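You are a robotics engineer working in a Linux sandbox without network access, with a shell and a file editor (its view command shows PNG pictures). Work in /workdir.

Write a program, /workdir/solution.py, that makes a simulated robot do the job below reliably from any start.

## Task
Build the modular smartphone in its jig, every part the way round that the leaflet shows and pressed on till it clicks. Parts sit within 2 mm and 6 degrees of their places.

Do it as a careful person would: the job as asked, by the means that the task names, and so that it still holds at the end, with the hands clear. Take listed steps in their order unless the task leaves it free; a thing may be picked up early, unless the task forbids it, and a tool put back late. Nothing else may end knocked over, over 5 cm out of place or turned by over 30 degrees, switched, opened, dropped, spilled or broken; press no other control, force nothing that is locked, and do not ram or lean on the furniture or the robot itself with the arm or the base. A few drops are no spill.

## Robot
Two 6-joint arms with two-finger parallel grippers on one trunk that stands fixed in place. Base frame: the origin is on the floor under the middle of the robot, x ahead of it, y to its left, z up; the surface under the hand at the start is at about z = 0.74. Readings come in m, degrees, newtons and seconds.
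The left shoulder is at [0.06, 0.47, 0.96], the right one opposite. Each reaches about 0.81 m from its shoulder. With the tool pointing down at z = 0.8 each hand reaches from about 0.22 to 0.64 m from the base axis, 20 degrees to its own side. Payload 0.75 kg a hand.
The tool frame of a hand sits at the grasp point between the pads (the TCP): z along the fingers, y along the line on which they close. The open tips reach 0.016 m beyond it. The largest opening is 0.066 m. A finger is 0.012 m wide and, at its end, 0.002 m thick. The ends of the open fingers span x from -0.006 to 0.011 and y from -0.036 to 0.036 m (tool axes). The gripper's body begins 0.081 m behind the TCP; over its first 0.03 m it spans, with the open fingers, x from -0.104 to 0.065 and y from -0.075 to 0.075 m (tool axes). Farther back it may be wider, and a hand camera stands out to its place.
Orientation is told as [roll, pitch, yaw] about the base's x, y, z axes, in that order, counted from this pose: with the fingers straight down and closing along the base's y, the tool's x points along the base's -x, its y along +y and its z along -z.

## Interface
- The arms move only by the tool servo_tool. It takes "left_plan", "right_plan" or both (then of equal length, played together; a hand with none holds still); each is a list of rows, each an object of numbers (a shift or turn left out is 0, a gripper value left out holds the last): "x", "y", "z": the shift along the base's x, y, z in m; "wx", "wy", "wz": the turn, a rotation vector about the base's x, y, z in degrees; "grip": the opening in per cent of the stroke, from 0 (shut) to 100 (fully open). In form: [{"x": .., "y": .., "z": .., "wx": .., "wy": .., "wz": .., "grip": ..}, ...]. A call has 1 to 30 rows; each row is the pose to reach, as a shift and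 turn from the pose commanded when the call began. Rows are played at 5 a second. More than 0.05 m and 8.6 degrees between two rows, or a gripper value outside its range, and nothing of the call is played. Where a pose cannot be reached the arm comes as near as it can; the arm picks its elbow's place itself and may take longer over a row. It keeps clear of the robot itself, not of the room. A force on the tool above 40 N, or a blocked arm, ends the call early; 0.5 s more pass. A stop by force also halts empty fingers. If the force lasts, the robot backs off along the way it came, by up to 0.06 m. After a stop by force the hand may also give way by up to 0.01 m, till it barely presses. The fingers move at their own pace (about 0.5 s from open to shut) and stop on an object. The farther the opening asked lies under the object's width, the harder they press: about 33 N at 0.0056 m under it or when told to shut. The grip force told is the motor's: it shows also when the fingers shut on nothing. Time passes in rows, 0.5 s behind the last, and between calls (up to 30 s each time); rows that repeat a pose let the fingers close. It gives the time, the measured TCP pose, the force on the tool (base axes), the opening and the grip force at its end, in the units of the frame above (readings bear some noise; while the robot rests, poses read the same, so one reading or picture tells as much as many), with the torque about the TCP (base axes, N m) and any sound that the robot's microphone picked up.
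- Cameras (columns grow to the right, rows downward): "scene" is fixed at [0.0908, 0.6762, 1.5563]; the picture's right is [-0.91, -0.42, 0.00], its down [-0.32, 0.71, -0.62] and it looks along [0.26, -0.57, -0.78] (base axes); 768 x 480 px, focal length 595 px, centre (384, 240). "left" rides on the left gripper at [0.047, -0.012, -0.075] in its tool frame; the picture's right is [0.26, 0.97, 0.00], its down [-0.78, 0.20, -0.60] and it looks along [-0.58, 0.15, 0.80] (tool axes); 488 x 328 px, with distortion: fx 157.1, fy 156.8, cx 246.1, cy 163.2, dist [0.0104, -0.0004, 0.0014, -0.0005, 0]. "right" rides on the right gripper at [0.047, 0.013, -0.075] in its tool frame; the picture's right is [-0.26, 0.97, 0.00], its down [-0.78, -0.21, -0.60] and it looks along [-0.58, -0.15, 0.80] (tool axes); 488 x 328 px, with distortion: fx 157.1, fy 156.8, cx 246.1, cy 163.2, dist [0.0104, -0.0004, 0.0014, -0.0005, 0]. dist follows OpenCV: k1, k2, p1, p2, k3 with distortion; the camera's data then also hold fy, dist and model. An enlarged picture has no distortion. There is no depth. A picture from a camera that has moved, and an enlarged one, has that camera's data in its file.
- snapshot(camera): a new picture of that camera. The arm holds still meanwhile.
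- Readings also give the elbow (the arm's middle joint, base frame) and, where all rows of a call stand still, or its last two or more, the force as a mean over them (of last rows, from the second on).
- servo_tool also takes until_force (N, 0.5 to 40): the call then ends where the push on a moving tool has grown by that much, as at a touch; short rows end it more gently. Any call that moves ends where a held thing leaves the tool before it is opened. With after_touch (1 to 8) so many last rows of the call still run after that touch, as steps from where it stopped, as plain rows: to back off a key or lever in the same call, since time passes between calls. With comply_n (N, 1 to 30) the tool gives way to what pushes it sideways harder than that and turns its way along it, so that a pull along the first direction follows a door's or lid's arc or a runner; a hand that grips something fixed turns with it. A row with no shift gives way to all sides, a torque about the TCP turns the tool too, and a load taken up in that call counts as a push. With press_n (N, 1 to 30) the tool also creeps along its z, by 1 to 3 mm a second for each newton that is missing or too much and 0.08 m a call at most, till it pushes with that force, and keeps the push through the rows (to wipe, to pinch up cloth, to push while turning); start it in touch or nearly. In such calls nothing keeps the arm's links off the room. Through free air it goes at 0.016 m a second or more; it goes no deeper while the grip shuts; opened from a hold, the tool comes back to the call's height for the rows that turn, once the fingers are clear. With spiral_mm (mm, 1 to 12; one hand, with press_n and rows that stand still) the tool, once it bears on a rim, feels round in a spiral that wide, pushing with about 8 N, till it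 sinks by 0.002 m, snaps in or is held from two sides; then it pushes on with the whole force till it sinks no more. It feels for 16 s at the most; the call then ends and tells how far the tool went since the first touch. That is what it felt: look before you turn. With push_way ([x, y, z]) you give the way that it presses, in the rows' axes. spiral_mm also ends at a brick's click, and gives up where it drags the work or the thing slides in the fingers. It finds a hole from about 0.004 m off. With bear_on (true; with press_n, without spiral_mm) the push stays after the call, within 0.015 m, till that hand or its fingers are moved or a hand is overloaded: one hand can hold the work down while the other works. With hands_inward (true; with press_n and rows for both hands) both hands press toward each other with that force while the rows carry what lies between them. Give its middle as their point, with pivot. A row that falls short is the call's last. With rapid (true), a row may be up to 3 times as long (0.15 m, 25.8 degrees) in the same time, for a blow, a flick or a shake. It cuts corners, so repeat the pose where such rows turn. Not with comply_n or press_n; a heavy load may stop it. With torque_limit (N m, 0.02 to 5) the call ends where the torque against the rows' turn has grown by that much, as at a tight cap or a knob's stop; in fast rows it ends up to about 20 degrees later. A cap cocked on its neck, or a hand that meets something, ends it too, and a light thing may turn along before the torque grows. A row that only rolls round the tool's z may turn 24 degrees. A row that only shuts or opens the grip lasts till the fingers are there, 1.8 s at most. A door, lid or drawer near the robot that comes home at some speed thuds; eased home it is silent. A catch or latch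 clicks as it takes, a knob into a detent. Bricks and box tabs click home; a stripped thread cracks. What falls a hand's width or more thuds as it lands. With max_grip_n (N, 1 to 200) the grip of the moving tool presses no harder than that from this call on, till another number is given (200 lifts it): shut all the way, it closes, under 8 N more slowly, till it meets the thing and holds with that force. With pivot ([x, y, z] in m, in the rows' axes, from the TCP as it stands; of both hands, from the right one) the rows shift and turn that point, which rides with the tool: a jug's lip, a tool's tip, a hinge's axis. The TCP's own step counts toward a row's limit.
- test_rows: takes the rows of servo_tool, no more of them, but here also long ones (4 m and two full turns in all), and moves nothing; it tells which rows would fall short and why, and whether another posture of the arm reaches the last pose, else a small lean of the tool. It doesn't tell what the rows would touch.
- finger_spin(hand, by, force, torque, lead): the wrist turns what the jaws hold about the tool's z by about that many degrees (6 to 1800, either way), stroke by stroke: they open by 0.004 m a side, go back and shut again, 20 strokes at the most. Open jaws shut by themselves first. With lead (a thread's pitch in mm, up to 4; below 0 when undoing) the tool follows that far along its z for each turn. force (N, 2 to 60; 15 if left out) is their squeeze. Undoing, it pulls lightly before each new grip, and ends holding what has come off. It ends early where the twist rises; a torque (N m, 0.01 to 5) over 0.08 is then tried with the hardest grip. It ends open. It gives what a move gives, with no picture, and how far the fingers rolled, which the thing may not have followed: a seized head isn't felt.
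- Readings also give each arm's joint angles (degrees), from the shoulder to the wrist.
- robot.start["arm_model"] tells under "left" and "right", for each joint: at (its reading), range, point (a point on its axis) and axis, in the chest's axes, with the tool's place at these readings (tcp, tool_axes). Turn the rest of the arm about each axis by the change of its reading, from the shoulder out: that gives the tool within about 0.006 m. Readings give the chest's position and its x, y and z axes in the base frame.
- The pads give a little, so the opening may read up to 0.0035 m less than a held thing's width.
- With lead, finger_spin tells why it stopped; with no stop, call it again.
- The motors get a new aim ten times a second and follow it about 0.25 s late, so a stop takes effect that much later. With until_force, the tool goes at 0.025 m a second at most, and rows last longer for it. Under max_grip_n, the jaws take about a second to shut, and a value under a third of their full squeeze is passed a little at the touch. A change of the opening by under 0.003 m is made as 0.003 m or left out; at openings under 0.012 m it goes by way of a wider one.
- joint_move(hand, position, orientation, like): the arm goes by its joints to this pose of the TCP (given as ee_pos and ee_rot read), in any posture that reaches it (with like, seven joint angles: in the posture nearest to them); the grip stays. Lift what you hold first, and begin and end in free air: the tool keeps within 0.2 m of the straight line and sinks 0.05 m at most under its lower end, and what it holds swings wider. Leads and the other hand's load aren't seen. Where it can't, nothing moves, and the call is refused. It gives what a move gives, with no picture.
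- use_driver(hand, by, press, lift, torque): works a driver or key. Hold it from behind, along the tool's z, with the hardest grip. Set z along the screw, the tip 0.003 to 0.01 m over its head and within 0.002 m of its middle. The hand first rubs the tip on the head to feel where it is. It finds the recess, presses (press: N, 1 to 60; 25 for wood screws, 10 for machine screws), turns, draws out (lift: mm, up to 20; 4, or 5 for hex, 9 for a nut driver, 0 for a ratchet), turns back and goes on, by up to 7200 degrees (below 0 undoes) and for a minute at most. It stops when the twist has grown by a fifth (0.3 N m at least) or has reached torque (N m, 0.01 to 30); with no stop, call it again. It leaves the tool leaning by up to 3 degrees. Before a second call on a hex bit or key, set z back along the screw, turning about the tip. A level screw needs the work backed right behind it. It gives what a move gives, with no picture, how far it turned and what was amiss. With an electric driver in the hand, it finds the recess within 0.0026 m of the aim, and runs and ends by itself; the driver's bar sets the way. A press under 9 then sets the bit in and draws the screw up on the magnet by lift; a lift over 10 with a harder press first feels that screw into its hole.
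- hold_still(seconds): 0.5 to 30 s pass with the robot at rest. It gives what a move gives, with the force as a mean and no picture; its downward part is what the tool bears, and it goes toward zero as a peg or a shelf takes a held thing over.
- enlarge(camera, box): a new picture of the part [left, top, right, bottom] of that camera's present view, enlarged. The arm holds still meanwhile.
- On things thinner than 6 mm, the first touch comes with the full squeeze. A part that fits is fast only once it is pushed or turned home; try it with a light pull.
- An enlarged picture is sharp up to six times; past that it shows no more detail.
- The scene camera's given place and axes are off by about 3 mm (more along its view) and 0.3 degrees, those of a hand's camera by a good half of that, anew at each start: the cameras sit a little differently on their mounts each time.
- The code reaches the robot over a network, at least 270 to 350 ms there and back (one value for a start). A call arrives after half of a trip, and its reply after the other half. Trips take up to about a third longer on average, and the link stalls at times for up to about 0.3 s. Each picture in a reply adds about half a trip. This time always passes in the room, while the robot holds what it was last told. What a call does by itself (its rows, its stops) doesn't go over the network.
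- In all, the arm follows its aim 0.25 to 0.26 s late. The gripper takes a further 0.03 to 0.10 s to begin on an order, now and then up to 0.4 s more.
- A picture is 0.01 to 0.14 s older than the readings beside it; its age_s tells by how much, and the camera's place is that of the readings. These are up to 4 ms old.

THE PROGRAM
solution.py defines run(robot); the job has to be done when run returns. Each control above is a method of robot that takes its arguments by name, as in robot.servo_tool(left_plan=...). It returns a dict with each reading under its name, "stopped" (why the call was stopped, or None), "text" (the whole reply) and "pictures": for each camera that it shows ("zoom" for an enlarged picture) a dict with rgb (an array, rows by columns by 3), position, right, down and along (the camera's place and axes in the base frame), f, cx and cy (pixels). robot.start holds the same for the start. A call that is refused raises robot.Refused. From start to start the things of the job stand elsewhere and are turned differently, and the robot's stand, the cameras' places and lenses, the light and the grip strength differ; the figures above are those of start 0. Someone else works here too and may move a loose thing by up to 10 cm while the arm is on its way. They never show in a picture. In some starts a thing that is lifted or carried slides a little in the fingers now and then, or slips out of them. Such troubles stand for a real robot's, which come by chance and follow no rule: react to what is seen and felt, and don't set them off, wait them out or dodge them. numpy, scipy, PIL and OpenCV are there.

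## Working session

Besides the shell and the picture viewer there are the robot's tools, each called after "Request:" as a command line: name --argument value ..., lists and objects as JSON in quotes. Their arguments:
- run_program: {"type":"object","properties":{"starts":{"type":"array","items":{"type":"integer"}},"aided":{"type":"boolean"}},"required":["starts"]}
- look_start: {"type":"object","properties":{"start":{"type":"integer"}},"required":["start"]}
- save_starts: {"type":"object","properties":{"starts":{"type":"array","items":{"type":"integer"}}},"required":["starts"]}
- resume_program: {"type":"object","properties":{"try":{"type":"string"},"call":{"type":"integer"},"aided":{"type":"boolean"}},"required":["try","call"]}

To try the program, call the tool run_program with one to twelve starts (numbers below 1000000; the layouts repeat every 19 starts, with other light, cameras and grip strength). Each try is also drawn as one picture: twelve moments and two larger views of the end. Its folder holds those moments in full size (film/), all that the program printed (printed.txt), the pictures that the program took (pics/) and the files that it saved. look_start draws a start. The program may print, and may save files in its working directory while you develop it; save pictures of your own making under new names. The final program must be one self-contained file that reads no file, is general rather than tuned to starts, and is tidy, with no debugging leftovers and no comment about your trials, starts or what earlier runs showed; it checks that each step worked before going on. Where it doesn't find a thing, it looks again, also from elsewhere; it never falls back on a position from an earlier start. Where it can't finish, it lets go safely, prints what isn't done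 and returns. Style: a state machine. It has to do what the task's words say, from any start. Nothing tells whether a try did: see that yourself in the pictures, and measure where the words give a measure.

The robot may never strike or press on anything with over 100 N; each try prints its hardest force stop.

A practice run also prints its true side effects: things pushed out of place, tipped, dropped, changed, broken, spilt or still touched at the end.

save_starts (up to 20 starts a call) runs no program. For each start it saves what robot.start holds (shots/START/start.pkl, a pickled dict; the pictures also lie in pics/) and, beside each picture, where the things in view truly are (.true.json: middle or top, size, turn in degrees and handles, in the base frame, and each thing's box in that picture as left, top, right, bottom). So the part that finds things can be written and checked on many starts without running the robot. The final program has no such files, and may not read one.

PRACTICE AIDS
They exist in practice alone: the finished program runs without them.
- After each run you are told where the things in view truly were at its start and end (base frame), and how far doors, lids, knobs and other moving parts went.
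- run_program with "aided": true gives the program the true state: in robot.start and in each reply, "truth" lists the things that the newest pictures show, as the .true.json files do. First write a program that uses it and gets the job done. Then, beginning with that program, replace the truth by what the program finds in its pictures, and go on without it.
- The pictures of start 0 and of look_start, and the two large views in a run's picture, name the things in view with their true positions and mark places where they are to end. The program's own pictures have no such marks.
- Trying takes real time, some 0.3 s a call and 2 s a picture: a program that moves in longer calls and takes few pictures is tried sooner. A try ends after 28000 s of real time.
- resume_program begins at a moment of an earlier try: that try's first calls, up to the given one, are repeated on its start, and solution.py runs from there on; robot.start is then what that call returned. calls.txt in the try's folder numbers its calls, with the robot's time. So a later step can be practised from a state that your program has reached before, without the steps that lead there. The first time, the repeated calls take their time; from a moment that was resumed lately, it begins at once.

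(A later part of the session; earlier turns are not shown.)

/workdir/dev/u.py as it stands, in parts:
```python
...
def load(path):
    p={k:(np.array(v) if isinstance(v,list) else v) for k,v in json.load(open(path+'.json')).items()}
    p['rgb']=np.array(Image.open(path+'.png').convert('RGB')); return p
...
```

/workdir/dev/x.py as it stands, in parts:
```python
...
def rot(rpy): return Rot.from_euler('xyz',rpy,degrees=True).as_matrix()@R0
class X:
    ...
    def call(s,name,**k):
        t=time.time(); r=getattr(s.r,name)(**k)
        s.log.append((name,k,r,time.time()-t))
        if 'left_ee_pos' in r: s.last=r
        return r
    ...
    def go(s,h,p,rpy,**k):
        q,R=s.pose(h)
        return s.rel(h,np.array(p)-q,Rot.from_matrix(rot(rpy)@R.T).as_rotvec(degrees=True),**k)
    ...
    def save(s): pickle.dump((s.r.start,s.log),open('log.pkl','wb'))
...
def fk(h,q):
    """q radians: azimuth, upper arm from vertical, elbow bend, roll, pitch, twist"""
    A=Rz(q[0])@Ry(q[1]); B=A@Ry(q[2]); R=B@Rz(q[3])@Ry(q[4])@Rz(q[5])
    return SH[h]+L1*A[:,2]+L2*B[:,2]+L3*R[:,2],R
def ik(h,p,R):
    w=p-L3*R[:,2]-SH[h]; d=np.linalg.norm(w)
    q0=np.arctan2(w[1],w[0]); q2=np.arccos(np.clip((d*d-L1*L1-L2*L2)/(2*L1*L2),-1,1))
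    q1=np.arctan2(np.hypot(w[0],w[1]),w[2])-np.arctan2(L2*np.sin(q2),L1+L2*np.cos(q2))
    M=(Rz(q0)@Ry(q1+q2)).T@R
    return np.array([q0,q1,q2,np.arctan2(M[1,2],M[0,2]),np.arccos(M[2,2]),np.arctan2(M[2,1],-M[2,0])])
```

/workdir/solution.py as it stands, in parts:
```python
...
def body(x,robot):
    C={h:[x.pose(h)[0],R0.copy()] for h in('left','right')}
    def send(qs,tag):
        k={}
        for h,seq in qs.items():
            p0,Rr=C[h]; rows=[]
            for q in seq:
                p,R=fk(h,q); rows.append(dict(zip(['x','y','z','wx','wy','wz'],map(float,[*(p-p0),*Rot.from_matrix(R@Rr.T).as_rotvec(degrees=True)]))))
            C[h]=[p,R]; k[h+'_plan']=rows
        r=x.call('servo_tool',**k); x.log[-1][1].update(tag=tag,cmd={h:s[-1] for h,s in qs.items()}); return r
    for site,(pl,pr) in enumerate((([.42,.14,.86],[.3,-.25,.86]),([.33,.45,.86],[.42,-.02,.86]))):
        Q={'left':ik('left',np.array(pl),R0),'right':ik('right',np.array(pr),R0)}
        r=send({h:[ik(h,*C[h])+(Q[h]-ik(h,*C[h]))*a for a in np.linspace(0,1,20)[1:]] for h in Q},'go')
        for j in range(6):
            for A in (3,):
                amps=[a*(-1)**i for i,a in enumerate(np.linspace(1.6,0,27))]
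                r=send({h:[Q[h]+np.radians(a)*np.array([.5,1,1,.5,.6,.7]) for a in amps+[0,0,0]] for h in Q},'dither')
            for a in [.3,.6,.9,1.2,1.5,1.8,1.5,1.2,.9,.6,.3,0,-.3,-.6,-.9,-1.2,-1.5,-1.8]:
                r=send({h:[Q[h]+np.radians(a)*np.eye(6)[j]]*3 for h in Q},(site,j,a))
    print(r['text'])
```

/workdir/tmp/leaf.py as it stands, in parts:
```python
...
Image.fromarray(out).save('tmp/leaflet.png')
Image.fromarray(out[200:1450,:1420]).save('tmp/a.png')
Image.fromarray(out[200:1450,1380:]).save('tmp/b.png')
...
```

Request:
run_program --starts '[3,27]' --aided true

```text
start 3: the program crashed; ended at 5 s after 2 calls; force stops 0; side effects: none; picture: runs/008_start3/film.png
truly, at the start (base frame, m): slim black battery middle [0.3, -0.275, 0.743], turned -71.0 degrees; green logic board middle [0.445, 0.375, 0.754], turned -75.0 degrees; blue socket board middle [0.316, 0.336, 0.755], turned -75.0 degrees; large silver camera middle [0.319, -0.009, 0.755], turned -86.0 degrees; gold camera middle [0.366, 0.416, 0.755], turned -75.0 degrees; small red camera middle [0.323, -0.069, 0.755], turned -86.0 degrees; grey earpiece middle [0.377, 0.357, 0.754], turned -75.0 degrees; black speaker box middle [0.407, -0.118, 0.755], turned -86.0 degrees; white card reader middle [0.351, 0.474, 0.754], turned -75.0 degrees; purple headphone module middle [0.333, -0.129, 0.755], turned -86.0 degrees; copper vibration module middle [0.434, 0.434, 0.754], turned -75.0 degrees; chip shield middle [0.419, 0.492, 0.754], turned -75.0 degrees; amber flex strip middle [0.261, -0.074, 0.755], turned -86.0 degrees; orange back shell middle [0.3, 0.146, 0.751], turned -73.0 degrees; black lens bezel middle [0.29, 0.432, 0.754], turned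 -75.0 degrees; smartphone frame middle [0.423, 0.14, 0.757], turned -90.0 degrees
truly, at the end (base frame, m): slim black battery middle [0.3, -0.275, 0.743], turned -71.0 degrees; green logic board middle [0.445, 0.375, 0.754], turned -75.0 degrees; blue socket board middle [0.316, 0.336, 0.755], turned -75.0 degrees; large silver camera middle [0.319, -0.009, 0.755], turned -86.0 degrees; gold camera middle [0.366, 0.416, 0.755], turned -75.0 degrees; small red camera middle [0.323, -0.069, 0.755], turned -86.0 degrees; grey earpiece middle [0.377, 0.357, 0.754], turned -75.0 degrees; black speaker box middle [0.407, -0.118, 0.755], turned -86.0 degrees; white card reader middle [0.351, 0.474, 0.754], turned -75.0 degrees; purple headphone module middle [0.333, -0.129, 0.755], turned -86.0 degrees; copper vibration module middle [0.434, 0.434, 0.754], turned -75.0 degrees; chip shield middle [0.419, 0.492, 0.754], turned -75.0 degrees; amber flex strip middle [0.261, -0.074, 0.755], turned -86.0 degrees; orange back shell middle [0.3, 0.146, 0.751], turned -73.0 degrees; black lens bezel middle [0.29, 0.432, 0.754], turned -75.0 degrees; smartphone frame middle [0.423, 0.14, 0.757], turned -90.0 degrees
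Traceback (most recent call last):
  File "solution.py", line 5, in run
    try: body(x,robot)
         ~~~~^^^^^^^^^
  File "solution.py", line 23, in body
    r=send({h:[Q[h]+np.radians(a)*np.array([.5,1,1,.5,.6,.7]) for a in amps+[0,0,0]] for h in Q},'dither')
  File "solution.py", line 16, in send
    r=x.call('servo_tool',**k); x.log[-1][1].update(tag=tag,cmd={h:s[-1] for h,s in qs.items()}); return r
  File "/workdir/dev/x.py", line 10, in call
    t=time.time(); r=getattr(s.r,name)(**k)
                     ~~~~~~~~~~~~~~~~~^^^^^
Refused: row 2 steps farther than a row can; nothing moved

start 27: the program crashed; ended at 5 s after 2 calls; force stops 0; side effects: none; picture: runs/008_start27/film.png
truly, at the start (base frame, m): slim black battery middle [0.577, -0.361, 0.743], turned 75.0 degrees; green logic board middle [0.583, 0.229, 0.754], turned -86.0 degrees; blue socket board middle [0.449, 0.214, 0.755], turned -86.0 degrees; large silver camera middle [0.465, -0.112, 0.755], turned -93.0 degrees; gold camera middle [0.514, 0.284, 0.755], turned -86.0 degrees; small red camera middle [0.462, -0.172, 0.755], turned -93.0 degrees; grey earpiece middle [0.513, 0.224, 0.754], turned -86.0 degrees; black speaker box middle [0.539, -0.231, 0.755], turned -93.0 degrees; white card reader middle [0.509, 0.344, 0.754], turned -86.0 degrees; purple headphone module middle [0.464, -0.232, 0.755], turned -93.0 degrees; copper vibration module middle [0.584, 0.289, 0.754], turned -86.0 degrees; chip shield middle [0.579, 0.349, 0.754], turned -86.0 degrees; amber flex strip middle [0.399, -0.169, 0.755], turned -93.0 degrees; orange back shell middle [0.376, 0.034, 0.751], turned -111.0 degrees; black lens bezel middle [0.441, 0.313, 0.754], turned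 -86.0 degrees; module board middle [0.477, -0.173, 0.746], turned -93.0 degrees
truly, at the end (base frame, m): slim black battery middle [0.577, -0.361, 0.743], turned 75.0 degrees; green logic board middle [0.583, 0.229, 0.754], turned -86.0 degrees; blue socket board middle [0.449, 0.214, 0.755], turned -86.0 degrees; large silver camera middle [0.465, -0.112, 0.755], turned -93.0 degrees; gold camera middle [0.514, 0.284, 0.755], turned -86.0 degrees; small red camera middle [0.462, -0.172, 0.755], turned -93.0 degrees; black speaker box middle [0.539, -0.231, 0.755], turned -93.0 degrees; white card reader middle [0.509, 0.344, 0.754], turned -86.0 degrees; purple headphone module middle [0.464, -0.232, 0.755], turned -93.0 degrees; copper vibration module middle [0.584, 0.289, 0.754], turned -86.0 degrees; chip shield middle [0.579, 0.349, 0.754], turned -86.0 degrees; amber flex strip middle [0.399, -0.169, 0.755], turned -93.0 degrees; orange back shell middle [0.376, 0.034, 0.751], turned -111.0 degrees; black lens bezel middle [0.441, 0.313, 0.754], turned -86.0 degrees; smartphone frame middle [0.523, 0.04, 0.757], turned -90.0 degrees; module board middle [0.514, 0.284, 0.746], turned -86.0 degrees
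Traceback (most recent call last):
  File "solution.py", line 5, in run
    try: body(x,robot)
         ~~~~^^^^^^^^^
  File "solution.py", line 23, in body
    r=send({h:[Q[h]+np.radians(a)*np.array([.5,1,1,.5,.6,.7]) for a in amps+[0,0,0]] for h in Q},'dither')
  File "solution.py", line 16, in send
    r=x.call('servo_tool',**k); x.log[-1][1].update(tag=tag,cmd={h:s[-1] for h,s in qs.items()}); return r
  File "/workdir/dev/x.py", line 10, in call
    t=time.time(); r=getattr(s.r,name)(**k)
                     ~~~~~~~~~~~~~~~~~^^^^^
Refused: row 2 steps farther than a row can; nothing moved
```

```bash
cd /workdir; python - <<'E'
s=open('solution.py').read()
s=s.replace("amps=[a*(-1)**i for i,a in enumerate(np.linspace(1.6,0,27))]","amps=[a*[1,0,-1,0][i%4] for i,a in enumerate(np.linspace(1.5,0.2,27))]").replace("[.5,1,1,.5,.6,.7]","[.5,1,-.9,.3,.5,.7]")
open('solution.py','w').write(s)
E
```

```text
(no output)
```

Request:
run_program --starts '[3,27]' --aided true

```text
start 3: the program ran to its end; ended at 408 s after 230 calls; force stops 0; side effects: none; picture: runs/009_start3/film.png
truly, at the start (base frame, m): slim black battery middle [0.3, -0.275, 0.743], turned -71.0 degrees; green logic board middle [0.445, 0.375, 0.754], turned -75.0 degrees; blue socket board middle [0.316, 0.336, 0.755], turned -75.0 degrees; large silver camera middle [0.319, -0.009, 0.755], turned -86.0 degrees; gold camera middle [0.366, 0.416, 0.755], turned -75.0 degrees; small red camera middle [0.323, -0.069, 0.755], turned -86.0 degrees; grey earpiece middle [0.377, 0.357, 0.754], turned -75.0 degrees; black speaker box middle [0.407, -0.118, 0.755], turned -86.0 degrees; white card reader middle [0.351, 0.474, 0.754], turned -75.0 degrees; purple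 headphone module middle [0.333, -0.129, 0.755], turned -86.0 degrees; copper vibration module middle [0.434, 0.434, 0.754], turned -75.0 degrees; chip shield middle [0.419, 0.492, 0.754], turned -75.0 degrees; amber flex strip middle [0.261, -0.074, 0.755], turned -86.0 degrees; orange back shell middle [0.3, 0.146, 0.751], turned -73.0 degrees; black lens bezel middle [0.29, 0.432, 0.754], turned -75.0 degrees; smartphone frame middle [0.423, 0.14, 0.757], turned -90.0 degrees
truly, at the end (base frame, m): slim black battery middle [0.3, -0.275, 0.743], turned -71.0 degrees; green logic board middle [0.445, 0.375, 0.754], turned -75.0 degrees; blue socket board middle [0.316, 0.336, 0.755], turned -75.0 degrees; large silver camera middle [0.319, -0.009, 0.755], turned -86.0 degrees; gold camera middle [0.366, 0.416, 0.755], turned -75.0 degrees; small red camera middle [0.323, -0.069, 0.755], turned -86.0 degrees; grey earpiece middle [0.377, 0.357, 0.754], turned -75.0 degrees; black speaker box middle [0.407, -0.118, 0.755], turned -86.0 degrees; white card reader middle [0.351, 0.474, 0.754], turned -75.0 degrees; purple headphone module middle [0.333, -0.129, 0.755], turned -86.0 degrees; copper vibration module middle [0.434, 0.434, 0.754], turned -75.0 degrees; chip shield middle [0.419, 0.492, 0.754], turned -75.0 degrees; amber flex strip middle [0.261, -0.074, 0.755], turned -86.0 degrees; orange back shell middle [0.3, 0.146, 0.751], turned -73.0 degrees; black lens bezel middle [0.29, 0.432, 0.754], turned -75.0 degrees; module board middle [0.366, 0.416, 0.746], turned -75.0 degrees
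time: 408.1
left_ee_pos: [0.3274, 0.4499, 0.863]
left_ee_rot: [0.2, 0.9, 1.2]
left_wrist_force: [1.9, 0.4, -0.7]
left_mean force: [0.74, 0.45, -0.02]
left_wrist_torque: [-0.05, 0.05, -0.01]
left_grip_width: 0.066
left_grasp_force: 0.1
left_joint angles: [4.4, -2.4, 0.0, 134.0, -0.1, 49.3, 5.7]
left_elbow: [0.107, 0.466, 1.262]
right_ee_pos: [0.4182, -0.0241, 0.8527]
right_ee_rot: [-1.3, 0.9, 1.3]
right_wrist_force: [4.1, 4.5, 1.4]
right_mean force: [4.25, 4.86, 0.21]
right_wrist_torque: [-0.03, 0.01, -0.02]
right_grip_width: 0.066
right_grasp_force: 0.1
right_joint angles: [51.3, 54.9, 0.0, 41.2, -0.1, 85.6, 49.9]
right_elbow: [0.235, -0.2521, 1.084]
left joints allow a turn about the tool's z of: [180.0, -170.0]
right joints allow a turn about the tool's z of: [120.0, -220.0]
chest position: [0.0001, -0.0, 0.9601]
chest axes: [[1.0, 0.0, 0.0], [0.0, 1.0, 0.0], [0.0, 0.0, 1.0]]

start 27: the program ran to its end; ended at 411 s after 230 calls; force stops 0; side effects: none; picture: runs/009_start27/film.png
truly, at the start (base frame, m): slim black battery middle [0.577, -0.361, 0.743], turned 75.0 degrees; green logic board middle [0.583, 0.229, 0.754], turned -86.0 degrees; blue socket board middle [0.449, 0.214, 0.755], turned -86.0 degrees; large silver camera middle [0.465, -0.112, 0.755], turned -93.0 degrees; gold camera middle [0.514, 0.284, 0.755], turned -86.0 degrees; small red camera middle [0.462, -0.172, 0.755], turned -93.0 degrees; grey earpiece middle [0.513, 0.224, 0.754], turned -86.0 degrees; black speaker box middle [0.539, -0.231, 0.755], turned -93.0 degrees; white card reader middle [0.509, 0.344, 0.754], turned -86.0 degrees; purple headphone module middle [0.464, -0.232, 0.755], turned -93.0 degrees; copper vibration module middle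 [0.584, 0.289, 0.754], turned -86.0 degrees; chip shield middle [0.579, 0.349, 0.754], turned -86.0 degrees; amber flex strip middle [0.399, -0.169, 0.755], turned -93.0 degrees; orange back shell middle [0.376, 0.034, 0.751], turned -111.0 degrees; black lens bezel middle [0.441, 0.313, 0.754], turned -86.0 degrees; module board middle [0.477, -0.173, 0.746], turned -93.0 degrees
truly, at the end (base frame, m): slim black battery middle [0.577, -0.361, 0.743], turned 75.0 degrees; green logic board middle [0.583, 0.229, 0.754], turned -86.0 degrees; blue socket board middle [0.449, 0.214, 0.755], turned -86.0 degrees; large silver camera middle [0.465, -0.112, 0.755], turned -93.0 degrees; gold camera middle [0.514, 0.284, 0.755], turned -86.0 degrees; small red camera middle [0.462, -0.172, 0.755], turned -93.0 degrees; grey earpiece middle [0.513, 0.224, 0.754], turned -86.0 degrees; black speaker box middle [0.539, -0.231, 0.755], turned -93.0 degrees; white card reader middle [0.509, 0.344, 0.754], turned -86.0 degrees; purple headphone module middle [0.464, -0.232, 0.755], turned -93.0 degrees; copper vibration module middle [0.584, 0.289, 0.754], turned -86.0 degrees; chip shield middle [0.579, 0.349, 0.754], turned -86.0 degrees; amber flex strip middle [0.399, -0.169, 0.755], turned -93.0 degrees; orange back shell middle [0.376, 0.034, 0.751], turned -111.0 degrees; black lens bezel middle [0.441, 0.313, 0.754], turned -86.0 degrees; smartphone frame middle [0.523, 0.04, 0.757], turned -90.0 degrees
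time: 410.7
left_ee_pos: [0.3273, 0.45, 0.8659]
left_ee_rot: [0.1, 1.0, 1.1]
left_wrist_force: [-0.4, 0.5, 0.3]
left_mean force: [0.1, 0.32, 0.24]
left_wrist_torque: [-0.01, 0.03, -0.09]
left_grip_width: 0.0659
left_grasp_force: 0.1
left_joint angles: [4.2, -2.7, 0.0, 133.8, 0.1, 49.9, 5.3]
left_elbow: [0.1052, 0.467, 1.262]
right_ee_pos: [0.4186, -0.022, 0.8518]
right_ee_rot: [-1.4, 1.1, 1.8]
right_wrist_force: [-0.5, -1.0, 0.2]
right_mean force: [-2.11, -2.01, -0.19]
right_wrist_torque: [-0.05, -0.09, -0.05]
right_grip_width: 0.0659
right_grasp_force: 0.1
right_joint angles: [51.3, 55.8, 0.0, 39.6, 0.0, 86.5, 49.5]
right_elbow: [0.236, -0.2501, 1.0799]
left joints allow a turn about the tool's z of: [180.0, -170.0]
right joints allow a turn about the tool's z of: [120.0, -220.0]
chest position: [-0.0, 0.0001, 0.9599]
chest axes: [[1.0, 0.0, 0.0], [0.0, 1.0, 0.0], [0.0, 0.0, 1.0]]
```

```bash
cd /workdir; cat > tmp/id1.py <<'E'
import sys; sys.path.insert(0,'dev')
from x import *
import cv2
from PIL import Image
np.set_printoptions(precision=2,suppress=True,linewidth=200)
def jac(h,q):
    p,R=fk(h,q); J=[]
    for j in range(6):
        p2,R2=fk(h,q+1e-6*np.eye(6)[j]); J.append(np.r_[p2-p,Rot.from_matrix(R2@R.T).as_rotvec()]/1e-6)
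    return np.array(J).T
W=250;H=130
im=np.full((H*8,W*6,3),255,np.uint8); row=0
for run in('009_start3','009_start27'):
    st,log=pickle.load(open(f'runs/{run}/log.pkl','rb'))
    for h in('left','right'):
        for site in(0,1):
            D=[]
            for n,k,r,t in log:
                q=ik(h,np.array(r[h+'_ee_pos']),rot(r[h+'_ee_rot'])); c=k['cmd'][h]
                tau=jac(h,q).T@np.r_[r.get(h+'_mean force',r[h+'_wrist_force']),r[h+'_wrist_torque']]
                D.append((k['tag'],np.degrees(q),np.degrees(c),tau,r))
            D=D[site*115:site*115+115]
            print(run,h,site,'q',D[1][2]); print('  after dither q-c',np.mean([d[1]-d[2] for d in D if d[0]=='dither'],0),'sd',np.std([d[1]-d[2] for d in D if d[0]=='dither'],0), 'joints-ik',np.mean([np.delete(d[4][h+'_joint angles'],2)*[-1,1,1,-1,1,-1]-d[1] for d in D],0))
            for j in range(6):
                S=[d for d in D if d[0] not in('go','dither') and d[0][1]==j]
                a=np.array([d[0][2] for d in S]); q=np.array([d[1][j] for d in S]); tau=np.array([d[3][j] for d in S]); q=q-(S[0][2][j]-.3)
                P=lambda x,y:np.c_[j*W+W/2+x*W/4,row*H+H/2-y*H/5].astype(np.int32)
                cv2.rectangle(im,(j*W,row*H),(j*W+W,row*H+H),(200,200,200))
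                cv2.polylines(im,[P(np.array([-2,2]),np.array([-2,2]))],0,(200,200,200))
                cv2.polylines(im,[P(a,q)],0,(0,0,255),1,cv2.LINE_AA)
                cv2.polylines(im,[P(a,tau*[1,1,1,5,5,10][j]*.7)],0,(255,0,0),1,cv2.LINE_AA)
                cv2.putText(im,'%.2f'%np.polyfit(a-q,tau,1)[0],(j*W+4,row*H+14),0,.45,(0,0,0))
            row+=1
Image.fromarray(im).save('tmp/a.png')
E
python tmp/id1.py
```

```text
009_start3 left 0 q [-42.51  44.2   69.3    0.    66.5  -42.51]
  after dither q-c [ 0.01  0.59 -0.13 -0.02  1.35  0.22] sd [0.03 0.14 0.16 0.09 0.13 0.1 ] joints-ik [  0.   -11.22  11.2   -0.03   0.05   0.05]
009_start3 left 1 q [ -4.24   9.24 123.14   0.    47.62  -4.24]
  after dither q-c [-0.07 -0.4  -0.37  0.2   1.92 -0.03] sd [0.13 0.12 0.09 0.12 0.1  0.26] joints-ik [  0.01 -11.24  11.2   -0.     0.07   0.05]
009_start3 right 0 q [ 42.51  17.98 111.62   0.    50.39  42.51]
  after dither q-c [-0.15 -0.38 -0.05  0.13  1.68 -0.53] sd [0.06 0.11 0.12 0.05 0.22 0.16] joints-ik [-84.91 -11.23  11.21  -0.22   0.05 -84.13]
009_start3 right 1 q [51.34 65.18 30.3   0.   84.51 51.34]
  after dither q-c [-0.03  1.1  -0.02  0.02  1.12 -0.38] sd [0.06 0.19 0.3  0.03 0.25 0.06] joints-ik [-102.73  -11.2    11.16   -0.09    0.07 -102.04]
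009_start27 left 0 q [-42.51  44.2   69.3    0.    66.5  -42.51]
  after dither q-c [ 0.01  0.42 -0.28 -0.09  1.4   0.47] sd [0.03 0.05 0.14 0.11 0.14 0.06] joints-ik [  0.01 -11.22  11.19  -0.04   0.06   0.07]
009_start27 left 1 q [ -4.24   9.24 123.14   0.    47.62  -4.24]
  after dither q-c [ 0.1  -0.74 -0.59 -0.16  2.4   0.49] sd [0.05 0.07 0.07 0.1  0.09 0.08] joints-ik [ -0.01 -11.23  11.21   0.     0.07   0.04]
009_start27 right 0 q [ 42.51  17.98 111.62   0.    50.39  42.51]
  after dither q-c [-0.09  0.22 -0.31  0.02  1.16 -0.36] sd [0.06 0.04 0.04 0.12 0.09 0.18] joints-ik [-84.9  -11.23  11.21  -0.16   0.06 -84.43]
009_start27 right 1 q [51.34 65.18 30.3   0.   84.51 51.34]
  after dither q-c [-0.05  1.85 -1.45 -0.08  1.69 -0.23] sd [0.03 0.15 0.27 0.04 0.13 0.11] joints-ik [-102.7   -11.19   11.15    0.05    0.07 -102.35]
```

View /workdir/tmp/a.png

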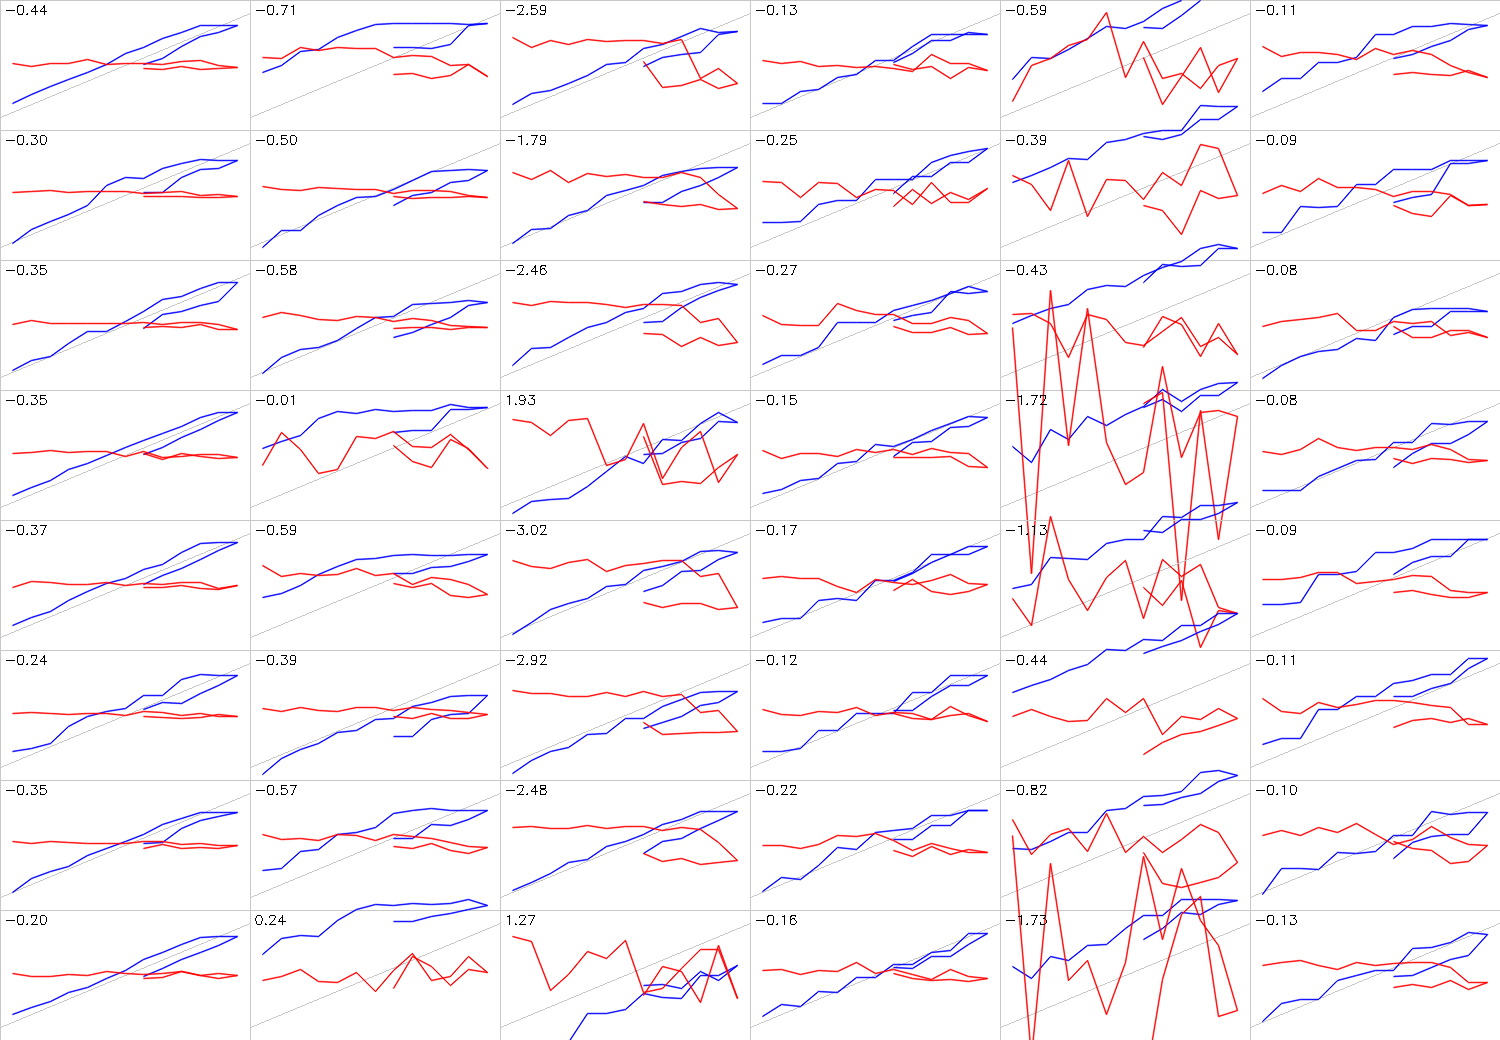

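```bash
cd /workdir; cat > tmp/id2.py <<'E'
import sys; sys.path.insert(0,'dev')
from x import *
np.set_printoptions(precision=2,suppress=True,linewidth=200)
def jac(h,q):
    p,R=fk(h,q); J=[]
    for j in range(6):
        p2,R2=fk(h,q+1e-6*np.eye(6)[j]); J.append(np.r_[p2-p,Rot.from_matrix(R2@R.T).as_rotvec()]/1e-6)
    return np.array(J).T
st,log=pickle.load(open(f'runs/009_start3/log.pkl','rb')); h='left'
for n,k,r,t in log[1:115]:
    q=ik(h,np.array(r[h+'_ee_pos']),rot(r[h+'_ee_rot'])); c=k['cmd'][h]
    tau=jac(h,q).T@np.r_[r[h+'_wrist_force'],r[h+'_wrist_torque']]
    if k['tag']=='dither' or k['tag'][1] in(1,3,5): print(k['tag'],np.degrees(q-log[1][1]['cmd'][h]),tau,r[h+'_wrist_force'],r[h+'_mean force'])
print(st['left_ee_pos'],st['left_ee_rot'])
E
python tmp/id2.py
```

```text
dither [ 0.01  0.45  0.09 -0.13  1.52  0.18] [0.07 0.19 0.41 0.05 0.24 0.02] [-0.7, 0.9, -0.1] [-1.28, 1.26, -0.52]
dither [ 0.02  0.64 -0.37 -0.13  1.5   0.38] [-0.12 -0.16 -0.48 -0.06 -0.3  -0.01] [0.9, -1.2, 0.0] [0.89, -1.15, -0.02]
(0, 1, 0.3) [ 0.03  0.67 -0.21 -0.14  1.18  0.39] [-0.16 -0.07 -0.02 -0.08 -0.01  0.03] [-0.3, -0.1, 0.1] [1.2, -1.01, 0.7]
(0, 1, 0.6) [ 0.03  0.67 -0.18 -0.15  1.    0.39] [-0.06 -0.7  -0.6  -0.04 -0.1   0.01] [0.6, -0.7, 1.4] [0.99, -0.59, 0.82]
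(0, 1, 0.9) [ 0.04  0.63 -0.07  0.    0.92  0.34] [-0.24 -0.67 -0.49 -0.06 -0.07  0.06] [0.1, -0.6, 1.3] [0.35, -0.08, 1.48]
(0, 1, 1.2) [ 0.03  0.8   0.09 -0.14  0.74  0.4 ] [ 0.06 -0.34 -0.04  0.04  0.07  0.02] [-0.4, 0.6, 0.7] [0.05, 0.43, 1.13]
(0, 1, 1.5) [ 0.03  1.53  0.05 -0.15  1.25  0.43] [0.12 0.06 0.9  0.1  0.64 0.05] [-2.2, 2.5, 0.6] [-2.5, 2.5, 0.66]
(0, 1, 1.8) [ 0.04  1.59  0.02 -0.18  0.81  0.44] [-0.3  -0.51 -0.36 -0.12 -0.05 -0.01] [-0.2, -0.7, 1.0] [-0.25, 0.37, 1.41]
(0, 1, 1.5) [ 0.01  1.57  0.08 -0.15  1.2   0.41] [-0.08  0.35  0.96 -0.01  0.56  0.01] [-2.3, 1.9, -0.1] [-1.86, 1.62, 0.5]
(0, 1, 1.2) [-0.    1.59  0.03 -0.16  1.22  0.3 ] [ 0.34  0.1   0.07  0.16  0.05 -0.  ] [0.5, 0.5, -0.1] [0.0, 0.21, 0.15]
(0, 1, 0.9) [ 0.    1.61 -0.02  0.16  1.37  0.38] [-0.23  0.56  0.6  -0.09  0.21  0.02] [-1.1, 0.4, -0.9] [-1.11, 1.19, -0.58]
(0, 1, 0.6) [ 0.03  1.61 -0.07  0.09  1.49  0.43] [ 0.45  0.55  0.24  0.2  -0.1   0.06] [0.8, 0.7, -1.3] [-0.14, 0.53, -1.16]
(0, 1, 0.3) [ 0.02  1.59 -0.06  0.06  0.95  0.43] [-0.22  0.38 -0.56 -0.09 -0.57  0.02] [1.9, -2.3, -1.4] [2.28, -1.72, -1.45]
(0, 1, 0) [ 0.03  1.56 -0.04  0.08  1.24  0.43] [-0.3   0.88  0.13 -0.09 -0.27  0.03] [0.6, -1.3, -2.1] [0.59, -0.62, -2.1]
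(0, 1, -0.3) [ 0.04  1.34 -0.03  0.08  1.45  0.44] [-0.28  0.68  0.06 -0.06 -0.3   0.02] [0.4, -1.1, -1.8] [0.76, -0.44, -2.2]
(0, 1, -0.6) [ 0.01  1.06 -0.15 -0.03  1.36  0.34] [ 0.28  0.98  0.5   0.14 -0.06  0.03] [0.5, 0.4, -2.1] [0.6, -1.01, -2.26]
(0, 1, -0.9) [ 0.03  0.61 -0.13 -0.13  1.29  0.4 ] [-0.48  0.63 -0.19 -0.16 -0.36 -0.01] [0.9, -2.2, -1.6] [1.47, -1.62, -2.0]
(0, 1, -1.2) [ 0.02  0.53 -0.38 -0.12  1.91  0.38] [-0.02  1.04  0.73  0.01  0.08 -0.  ] [-0.5, 0.4, -2.1] [-0.15, -0.67, -2.19]
(0, 1, -1.5) [-0.   -0.03 -0.31  0.13  1.4   0.35] [-0.38  0.6  -0.55 -0.17 -0.71  0.  ] [1.9, -2.8, -2.0] [2.83, -2.4, -1.63]
(0, 1, -1.8) [ 0.03 -0.28 -0.38  0.05  1.5   0.41] [ 0.18  0.95 -0.25  0.04 -0.59 -0.01] [2.5, -1.8, -2.5] [2.55, -2.24, -1.45]
dither [ 0.03  0.59 -0.11  0.01  1.15  0.24] [-0.03  0.17 -0.38  0.01 -0.39 -0.04] [1.2, -1.3, -0.8] [0.94, -0.85, -0.43]
dither [-0.01  0.39  0.03  0.08  1.27  0.07] [ 0.09  0.06 -0.14  0.04 -0.11 -0.04] [0.6, -0.4, -0.2] [0.29, -0.37, -0.07]
(0, 3, 0.3) [-0.01  0.44 -0.06  0.08  1.31  0.07] [-0.21 -0.23 -0.18 -0.08 -0.01  0.  ] [-0.1, -0.5, 0.5] [-0.27, 0.25, -0.26]
(0, 3, 0.6) [-0.03  0.42 -0.06  0.46  1.11  0.  ] [-0.26  0.    0.27 -0.15  0.24 -0.03] [-1.1, 0.2, 0.3] [-0.3, 0.23, -0.11]
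(0, 3, 0.9) [-0.01  0.42 -0.12  0.94  1.43  0.14] [ 0.19  0.16  0.71 -0.02  0.45 -0.06] [-1.6, 1.8, 0.1] [-1.03, 1.3, 0.07]
(0, 3, 1.2) [-0.02  0.43 -0.18  0.94  1.61  0.13] [ 0.09  0.65  1.55 -0.04  0.9  -0.05] [-3.3, 3.1, -0.4] [-3.63, 2.59, -0.19]
(0, 3, 1.5) [-0.02  0.46 -0.17  1.25  1.42  0.21] [-0.06  0.37  0.43 -0.11  0.2  -0.09] [-0.8, 0.3, -0.5] [-1.12, 1.17, 0.34]
(0, 3, 1.8) [ 0.03  0.44 -0.15  1.17  1.36  0.28] [ 0.02 -0.06  0.42 -0.08  0.39 -0.08] [-1.3, 1.0, 0.6] [-0.93, 0.8, -0.16]
(0, 3, 1.5) [ 0.04  0.45 -0.18  1.17  1.37  0.29] [ 0.02  0.07  0.22 -0.04  0.14 -0.07] [-0.6, 0.4, 0.0] [-0.81, 1.07, -0.49]
(0, 3, 1.2) [ 0.02  0.47 -0.23  1.17  1.4   0.27] [ 0.1   0.64  0.87  0.02  0.39 -0.05] [-1.4, 1.4, -0.9] [-1.31, 1.31, -0.17]
(0, 3, 0.9) [ 0.02  0.46 -0.23  1.17  1.42  0.27] [-0.34  0.08  0.01 -0.04 -0.03  0.06] [-0.3, -0.5, -0.2] [-0.55, 0.92, -0.35]
(0, 3, 0.6) [ 0.02  0.44 -0.2   0.7   1.29  0.26] [-0.1  -0.17 -0.03 -0.02  0.09  0.03] [-0.2, 0.0, 0.5] [-1.1, 0.46, 0.6]
(0, 3, 0.3) [ 0.01  0.45 -0.21  0.15  1.24  0.26] [-0.13  0.27  0.6  -0.1   0.3  -0.07] [-1.6, 0.9, -0.3] [-1.03, 0.79, 0.25]
(0, 3, 0) [ 0.01  0.45 -0.21  0.15  1.24  0.26] [ 0.25  0.04 -0.01  0.06 -0.06 -0.04] [0.3, 0.3, -0.2] [0.35, -0.34, 0.18]
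(0, 3, -0.3) [ 0.02  0.48 -0.31 -0.38  1.41  0.27] [-0.16 -0.04  0.05 -0.06  0.04 -0.04] [-0.5, -0.1, 0.1] [0.89, -1.11, -0.21]
(0, 3, -0.6) [ 0.02  0.41 -0.18 -0.47  1.13  0.31] [ 0.2   0.18 -0.42  0.09 -0.36 -0.  ] [1.8, -1.1, -0.7] [1.58, -1.62, 0.5]
(0, 3, -0.9) [-0.01  0.45 -0.18 -0.93  1.11  0.26] [ 0.04 -0.63 -0.85  0.01 -0.37 -0.04] [1.4, -1.3, 0.9] [1.0, -1.18, -0.02]
(0, 3, -1.2) [ 0.02  0.48 -0.21 -1.    1.19  0.32] [ 0.15 -0.15 -0.75  0.09 -0.49  0.01] [2.1, -1.5, -0.2] [1.28, -1.11, 0.2]
(0, 3, -1.5) [-0.01  0.48 -0.2  -1.47  1.19  0.27] [-0.13  0.23 -0.23 -0.07 -0.25 -0.03] [0.8, -1.2, -0.7] [1.45, -1.18, -0.17]
(0, 3, -1.8) [-0.01  0.46 -0.17 -1.47  1.18  0.26] [0.07 0.32 0.43 0.06 0.17 0.01] [-0.6, 0.8, -0.5] [-0.39, 0.57, -0.09]
dither [-0.02  0.78 -0.23  0.09  1.29  0.16] [-0.03  0.47  0.47 -0.02  0.12  0.02] [-0.7, 0.6, -0.9] [-0.71, 1.07, -0.75]
dither [ 0.06  0.71 -0.2  -0.06  1.33  0.3 ] [-0.11  0.52  0.64  0.01  0.26  0.04] [-1.1, 0.8, -0.8] [-0.76, 0.97, -0.76]
(0, 5, 0.3) [ 0.03  0.73 -0.26  0.01  1.3   0.24] [ 0.01  0.22  0.06  0.01 -0.01 -0.05] [0.2, -0.3, -0.4] [0.56, -0.54, -0.35]
(0, 5, 0.6) [ 0.01  0.72 -0.27  0.02  1.31  0.42] [-0.11  0.21  0.35 -0.08  0.16 -0.04] [-0.9, 0.4, -0.3] [-0.97, 0.56, -0.55]
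(0, 5, 0.9) [ 0.06  0.71 -0.26 -0.12  1.33  0.72] [-0.09  0.02  0.34 -0.03  0.2  -0.05] [-1.2, 0.7, 0.1] [-0.85, 0.7, -0.44]
(0, 5, 1.2) [ 0.02  0.7  -0.27 -0.03  1.41  0.95] [-0.15  0.68  0.72 -0.11  0.22 -0.06] [-1.3, 0.6, -1.2] [-1.57, 1.26, -0.71]
(0, 5, 1.5) [ 0.02  0.68 -0.24 -0.09  1.48  1.37] [-0.08  0.38  0.52 -0.06  0.2  -0.03] [-1.1, 0.7, -0.6] [-1.57, 1.17, -0.53]
(0, 5, 1.8) [ 0.05  0.66 -0.26  0.14  1.43  1.51] [-0.    0.3   0.07 -0.06 -0.12 -0.07] [0.1, -0.3, -0.8] [0.26, -0.53, -0.73]
(0, 5, 1.5) [ 0.06  0.7  -0.35  0.08  1.7   1.55] [ 0.09  0.61  0.52  0.01  0.1  -0.04] [-0.5, 0.6, -1.2] [-0.5, 0.12, -0.57]
(0, 5, 1.2) [ 0.04  0.68 -0.34 -0.1   1.3   1.6 ] [ 0.12 -0.32 -1.23  0.05 -0.76 -0.  ] [3.2, -2.6, -0.1] [2.95, -3.12, -0.32]
(0, 5, 0.9) [ 0.03  0.66 -0.29 -0.11  1.28  1.48] [ 0.09  0.03 -0.22  0.11 -0.16  0.06] [0.9, -0.4, -0.2] [0.99, -0.92, -0.15]
(0, 5, 0.6) [ 0.03  0.66 -0.29 -0.11  1.28  1.48] [ 0.33  0.43  0.26  0.23 -0.    0.08] [0.5, 0.7, -0.9] [0.77, -0.45, -0.72]
(0, 5, 0.3) [ 0.07  0.66 -0.3  -0.27  1.29  1.19] [-0.    0.17 -0.06  0.08 -0.13  0.06] [0.5, -0.3, -0.5] [0.09, -0.46, -0.29]
(0, 5, 0) [ 0.07  0.65 -0.31 -0.27  1.3   1.19] [ 0.17  0.13 -0.06  0.13 -0.11  0.09] [0.7, 0.1, -0.4] [0.57, -0.29, -0.16]
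(0, 5, -0.3) [ 0.09  0.56 -0.16  0.07  1.    0.27] [ 0.25 -0.01 -0.7   0.13 -0.51  0.03] [2.4, -1.4, -0.5] [1.76, -1.81, -0.32]
(0, 5, -0.6) [ 0.08  0.62 -0.25  0.01  1.4   0.09] [-0.46  0.11  0.24 -0.13  0.17  0.06] [-1.0, -0.2, 0.0] [-0.84, 1.35, -0.25]
(0, 5, -0.9) [ 0.08  0.62 -0.25  0.01  1.4   0.09] [-0.07 -0.06 -0.01  0.06  0.04  0.07] [0.0, 0.0, 0.2] [-0.55, 0.51, -0.02]
(0, 5, -1.2) [ 0.06  0.63 -0.28 -0.01  1.42 -0.52] [-0.12  0.27  0.42  0.03  0.22  0.07] [-0.8, 0.6, -0.3] [-0.67, 0.62, -0.17]
(0, 5, -1.5) [ 0.06  0.65 -0.33 -0.01  1.44 -0.52] [ 0.03 -0.07  0.15  0.07  0.15  0.05] [-0.4, 0.6, 0.3] [-0.28, 0.57, -0.22]
(0, 5, -1.8) [ 0.1   0.66 -0.36 -0.18  1.47 -1.02] [-0.17  0.24  0.17  0.04  0.01  0.1 ] [-0.2, 0.0, -0.5] [-0.67, 1.16, -0.44]
[0.3126, 0.1667, 1.0689] [1.0, 0.9, -0.2]
```

```bash
cd /workdir; cat > solution.py <<'E'
import sys; sys.path.insert(0,'/workdir/dev')
from x import *
def run(robot):
    x=X(robot)
    try: body(x,robot)
    finally: x.save()
def body(x,robot):
    x.go('left',[.42,.14,.88],[0,0,0])
    def S(tag,n,rows,**k):
        for i in range(n):
            x.call('servo_tool',left_plan=rows,**k); x.log[-1][1]['tag']=tag
    def H(n):
        for i in range(n): x.call('hold_still',seconds=.6); x.log[-1][1]['tag']='hold'
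    H(8)
    S('zero3',8,[{'x':0}]*3); H(2)
    S('x.1',10,[{'x':.0001}]*3); H(2)
    S('x.5',16,[{'x':.0005}]*3); H(2)
    S('z-.5',24,[{'z':-.0005}]*3); H(2)
    S('z-.5long',10,[{'z':-.0005}]*12); H(2)
    S('z-.5uf',10,[{'z':-.0005}]*3,until_force=30); H(2)
    S('loop',10,[{'z':.01},{'z':0},{'z':0},{'z':0}]); H(2)
    S('twist',10,[{'wz':4},{'z':0},{'z':0},{'z':0}]); H(2)
E
cat > tmp/id3.py <<'E'
import sys,glob; sys.path.insert(0,'dev')
from x import *
np.set_printoptions(precision=2,suppress=True,linewidth=200)
st,log=pickle.load(open(glob.glob(f'runs/{sys.argv[1]}*/log.pkl')[0],'rb')); h='left'; q0=None; t0=0
for n,k,r,t in log[1:]:
    q=np.degrees(ik(h,np.array(r[h+'_ee_pos']),rot(r[h+'_ee_rot'])))
    if q0 is None: q0=q; p0=np.array(r[h+'_ee_pos'])
    print(k['tag'],'%.1f'%(r['time']-t0),' '.join('%.1f'%v for v in (r[h+'_ee_pos']-p0)*1e3),'|',' '.join('%.2f'%v for v in q-q0),'|',' '.join('%.1f'%v for v in r.get(h+'_mean force',r[h+'_wrist_force']))); t0=r['time']
E
```

```text
(no output)
```

Request:
run_program --starts '[3]' --aided true

```text
start 3: the program ran to its end; ended at 202 s after 123 calls; force stops 0; side effects: none; picture: runs/010_start3/film.png
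truly, at the start (base frame, m): slim black battery middle [0.3, -0.275, 0.743], turned -71.0 degrees; green logic board middle [0.445, 0.375, 0.754], turned -75.0 degrees; blue socket board middle [0.316, 0.336, 0.755], turned -75.0 degrees; large silver camera middle [0.319, -0.009, 0.755], turned -86.0 degrees; gold camera middle [0.366, 0.416, 0.755], turned -75.0 degrees; small red camera middle [0.323, -0.069, 0.755], turned -86.0 degrees; grey earpiece middle [0.377, 0.357, 0.754], turned -75.0 degrees; black speaker box middle [0.407, -0.118, 0.755], turned -86.0 degrees; white card reader middle [0.351, 0.474, 0.754], turned -75.0 degrees; purple headphone module middle [0.333, -0.129, 0.755], turned -86.0 degrees; copper vibration module middle [0.434, 0.434, 0.754], turned -75.0 degrees; chip shield middle [0.419, 0.492, 0.754], turned -75.0 degrees; amber flex strip middle [0.261, -0.074, 0.755], turned -86.0 degrees; orange back shell middle [0.3, 0.146, 0.751], turned -73.0 degrees; black lens bezel middle [0.29, 0.432, 0.754], turned -75.0 degrees; smartphone frame middle [0.423, 0.14, 0.757], turned -90.0 degrees
truly, at the end (base frame, m): slim black battery middle [0.3, -0.275, 0.743], turned -71.0 degrees; green logic board middle [0.445, 0.375, 0.754], turned -75.0 degrees; blue socket board middle [0.316, 0.336, 0.755], turned -75.0 degrees; large silver camera middle [0.319, -0.009, 0.755], turned -86.0 degrees; gold camera middle [0.366, 0.416, 0.755], turned -75.0 degrees; small red camera middle [0.323, -0.069, 0.755], turned -86.0 degrees; grey earpiece middle [0.377, 0.357, 0.754], turned -75.0 degrees; black speaker box middle [0.407, -0.118, 0.755], turned -86.0 degrees; white card reader middle [0.351, 0.474, 0.754], turned -75.0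 degrees; purple headphone module middle [0.333, -0.129, 0.755], turned -86.0 degrees; copper vibration module middle [0.434, 0.434, 0.754], turned -75.0 degrees; chip shield middle [0.419, 0.492, 0.754], turned -75.0 degrees; amber flex strip middle [0.261, -0.074, 0.755], turned -86.0 degrees; orange back shell middle [0.3, 0.146, 0.751], turned -73.0 degrees; black lens bezel middle [0.29, 0.432, 0.754], turned -75.0 degrees; smartphone frame middle [0.423, 0.14, 0.757], turned -90.0 degrees
```

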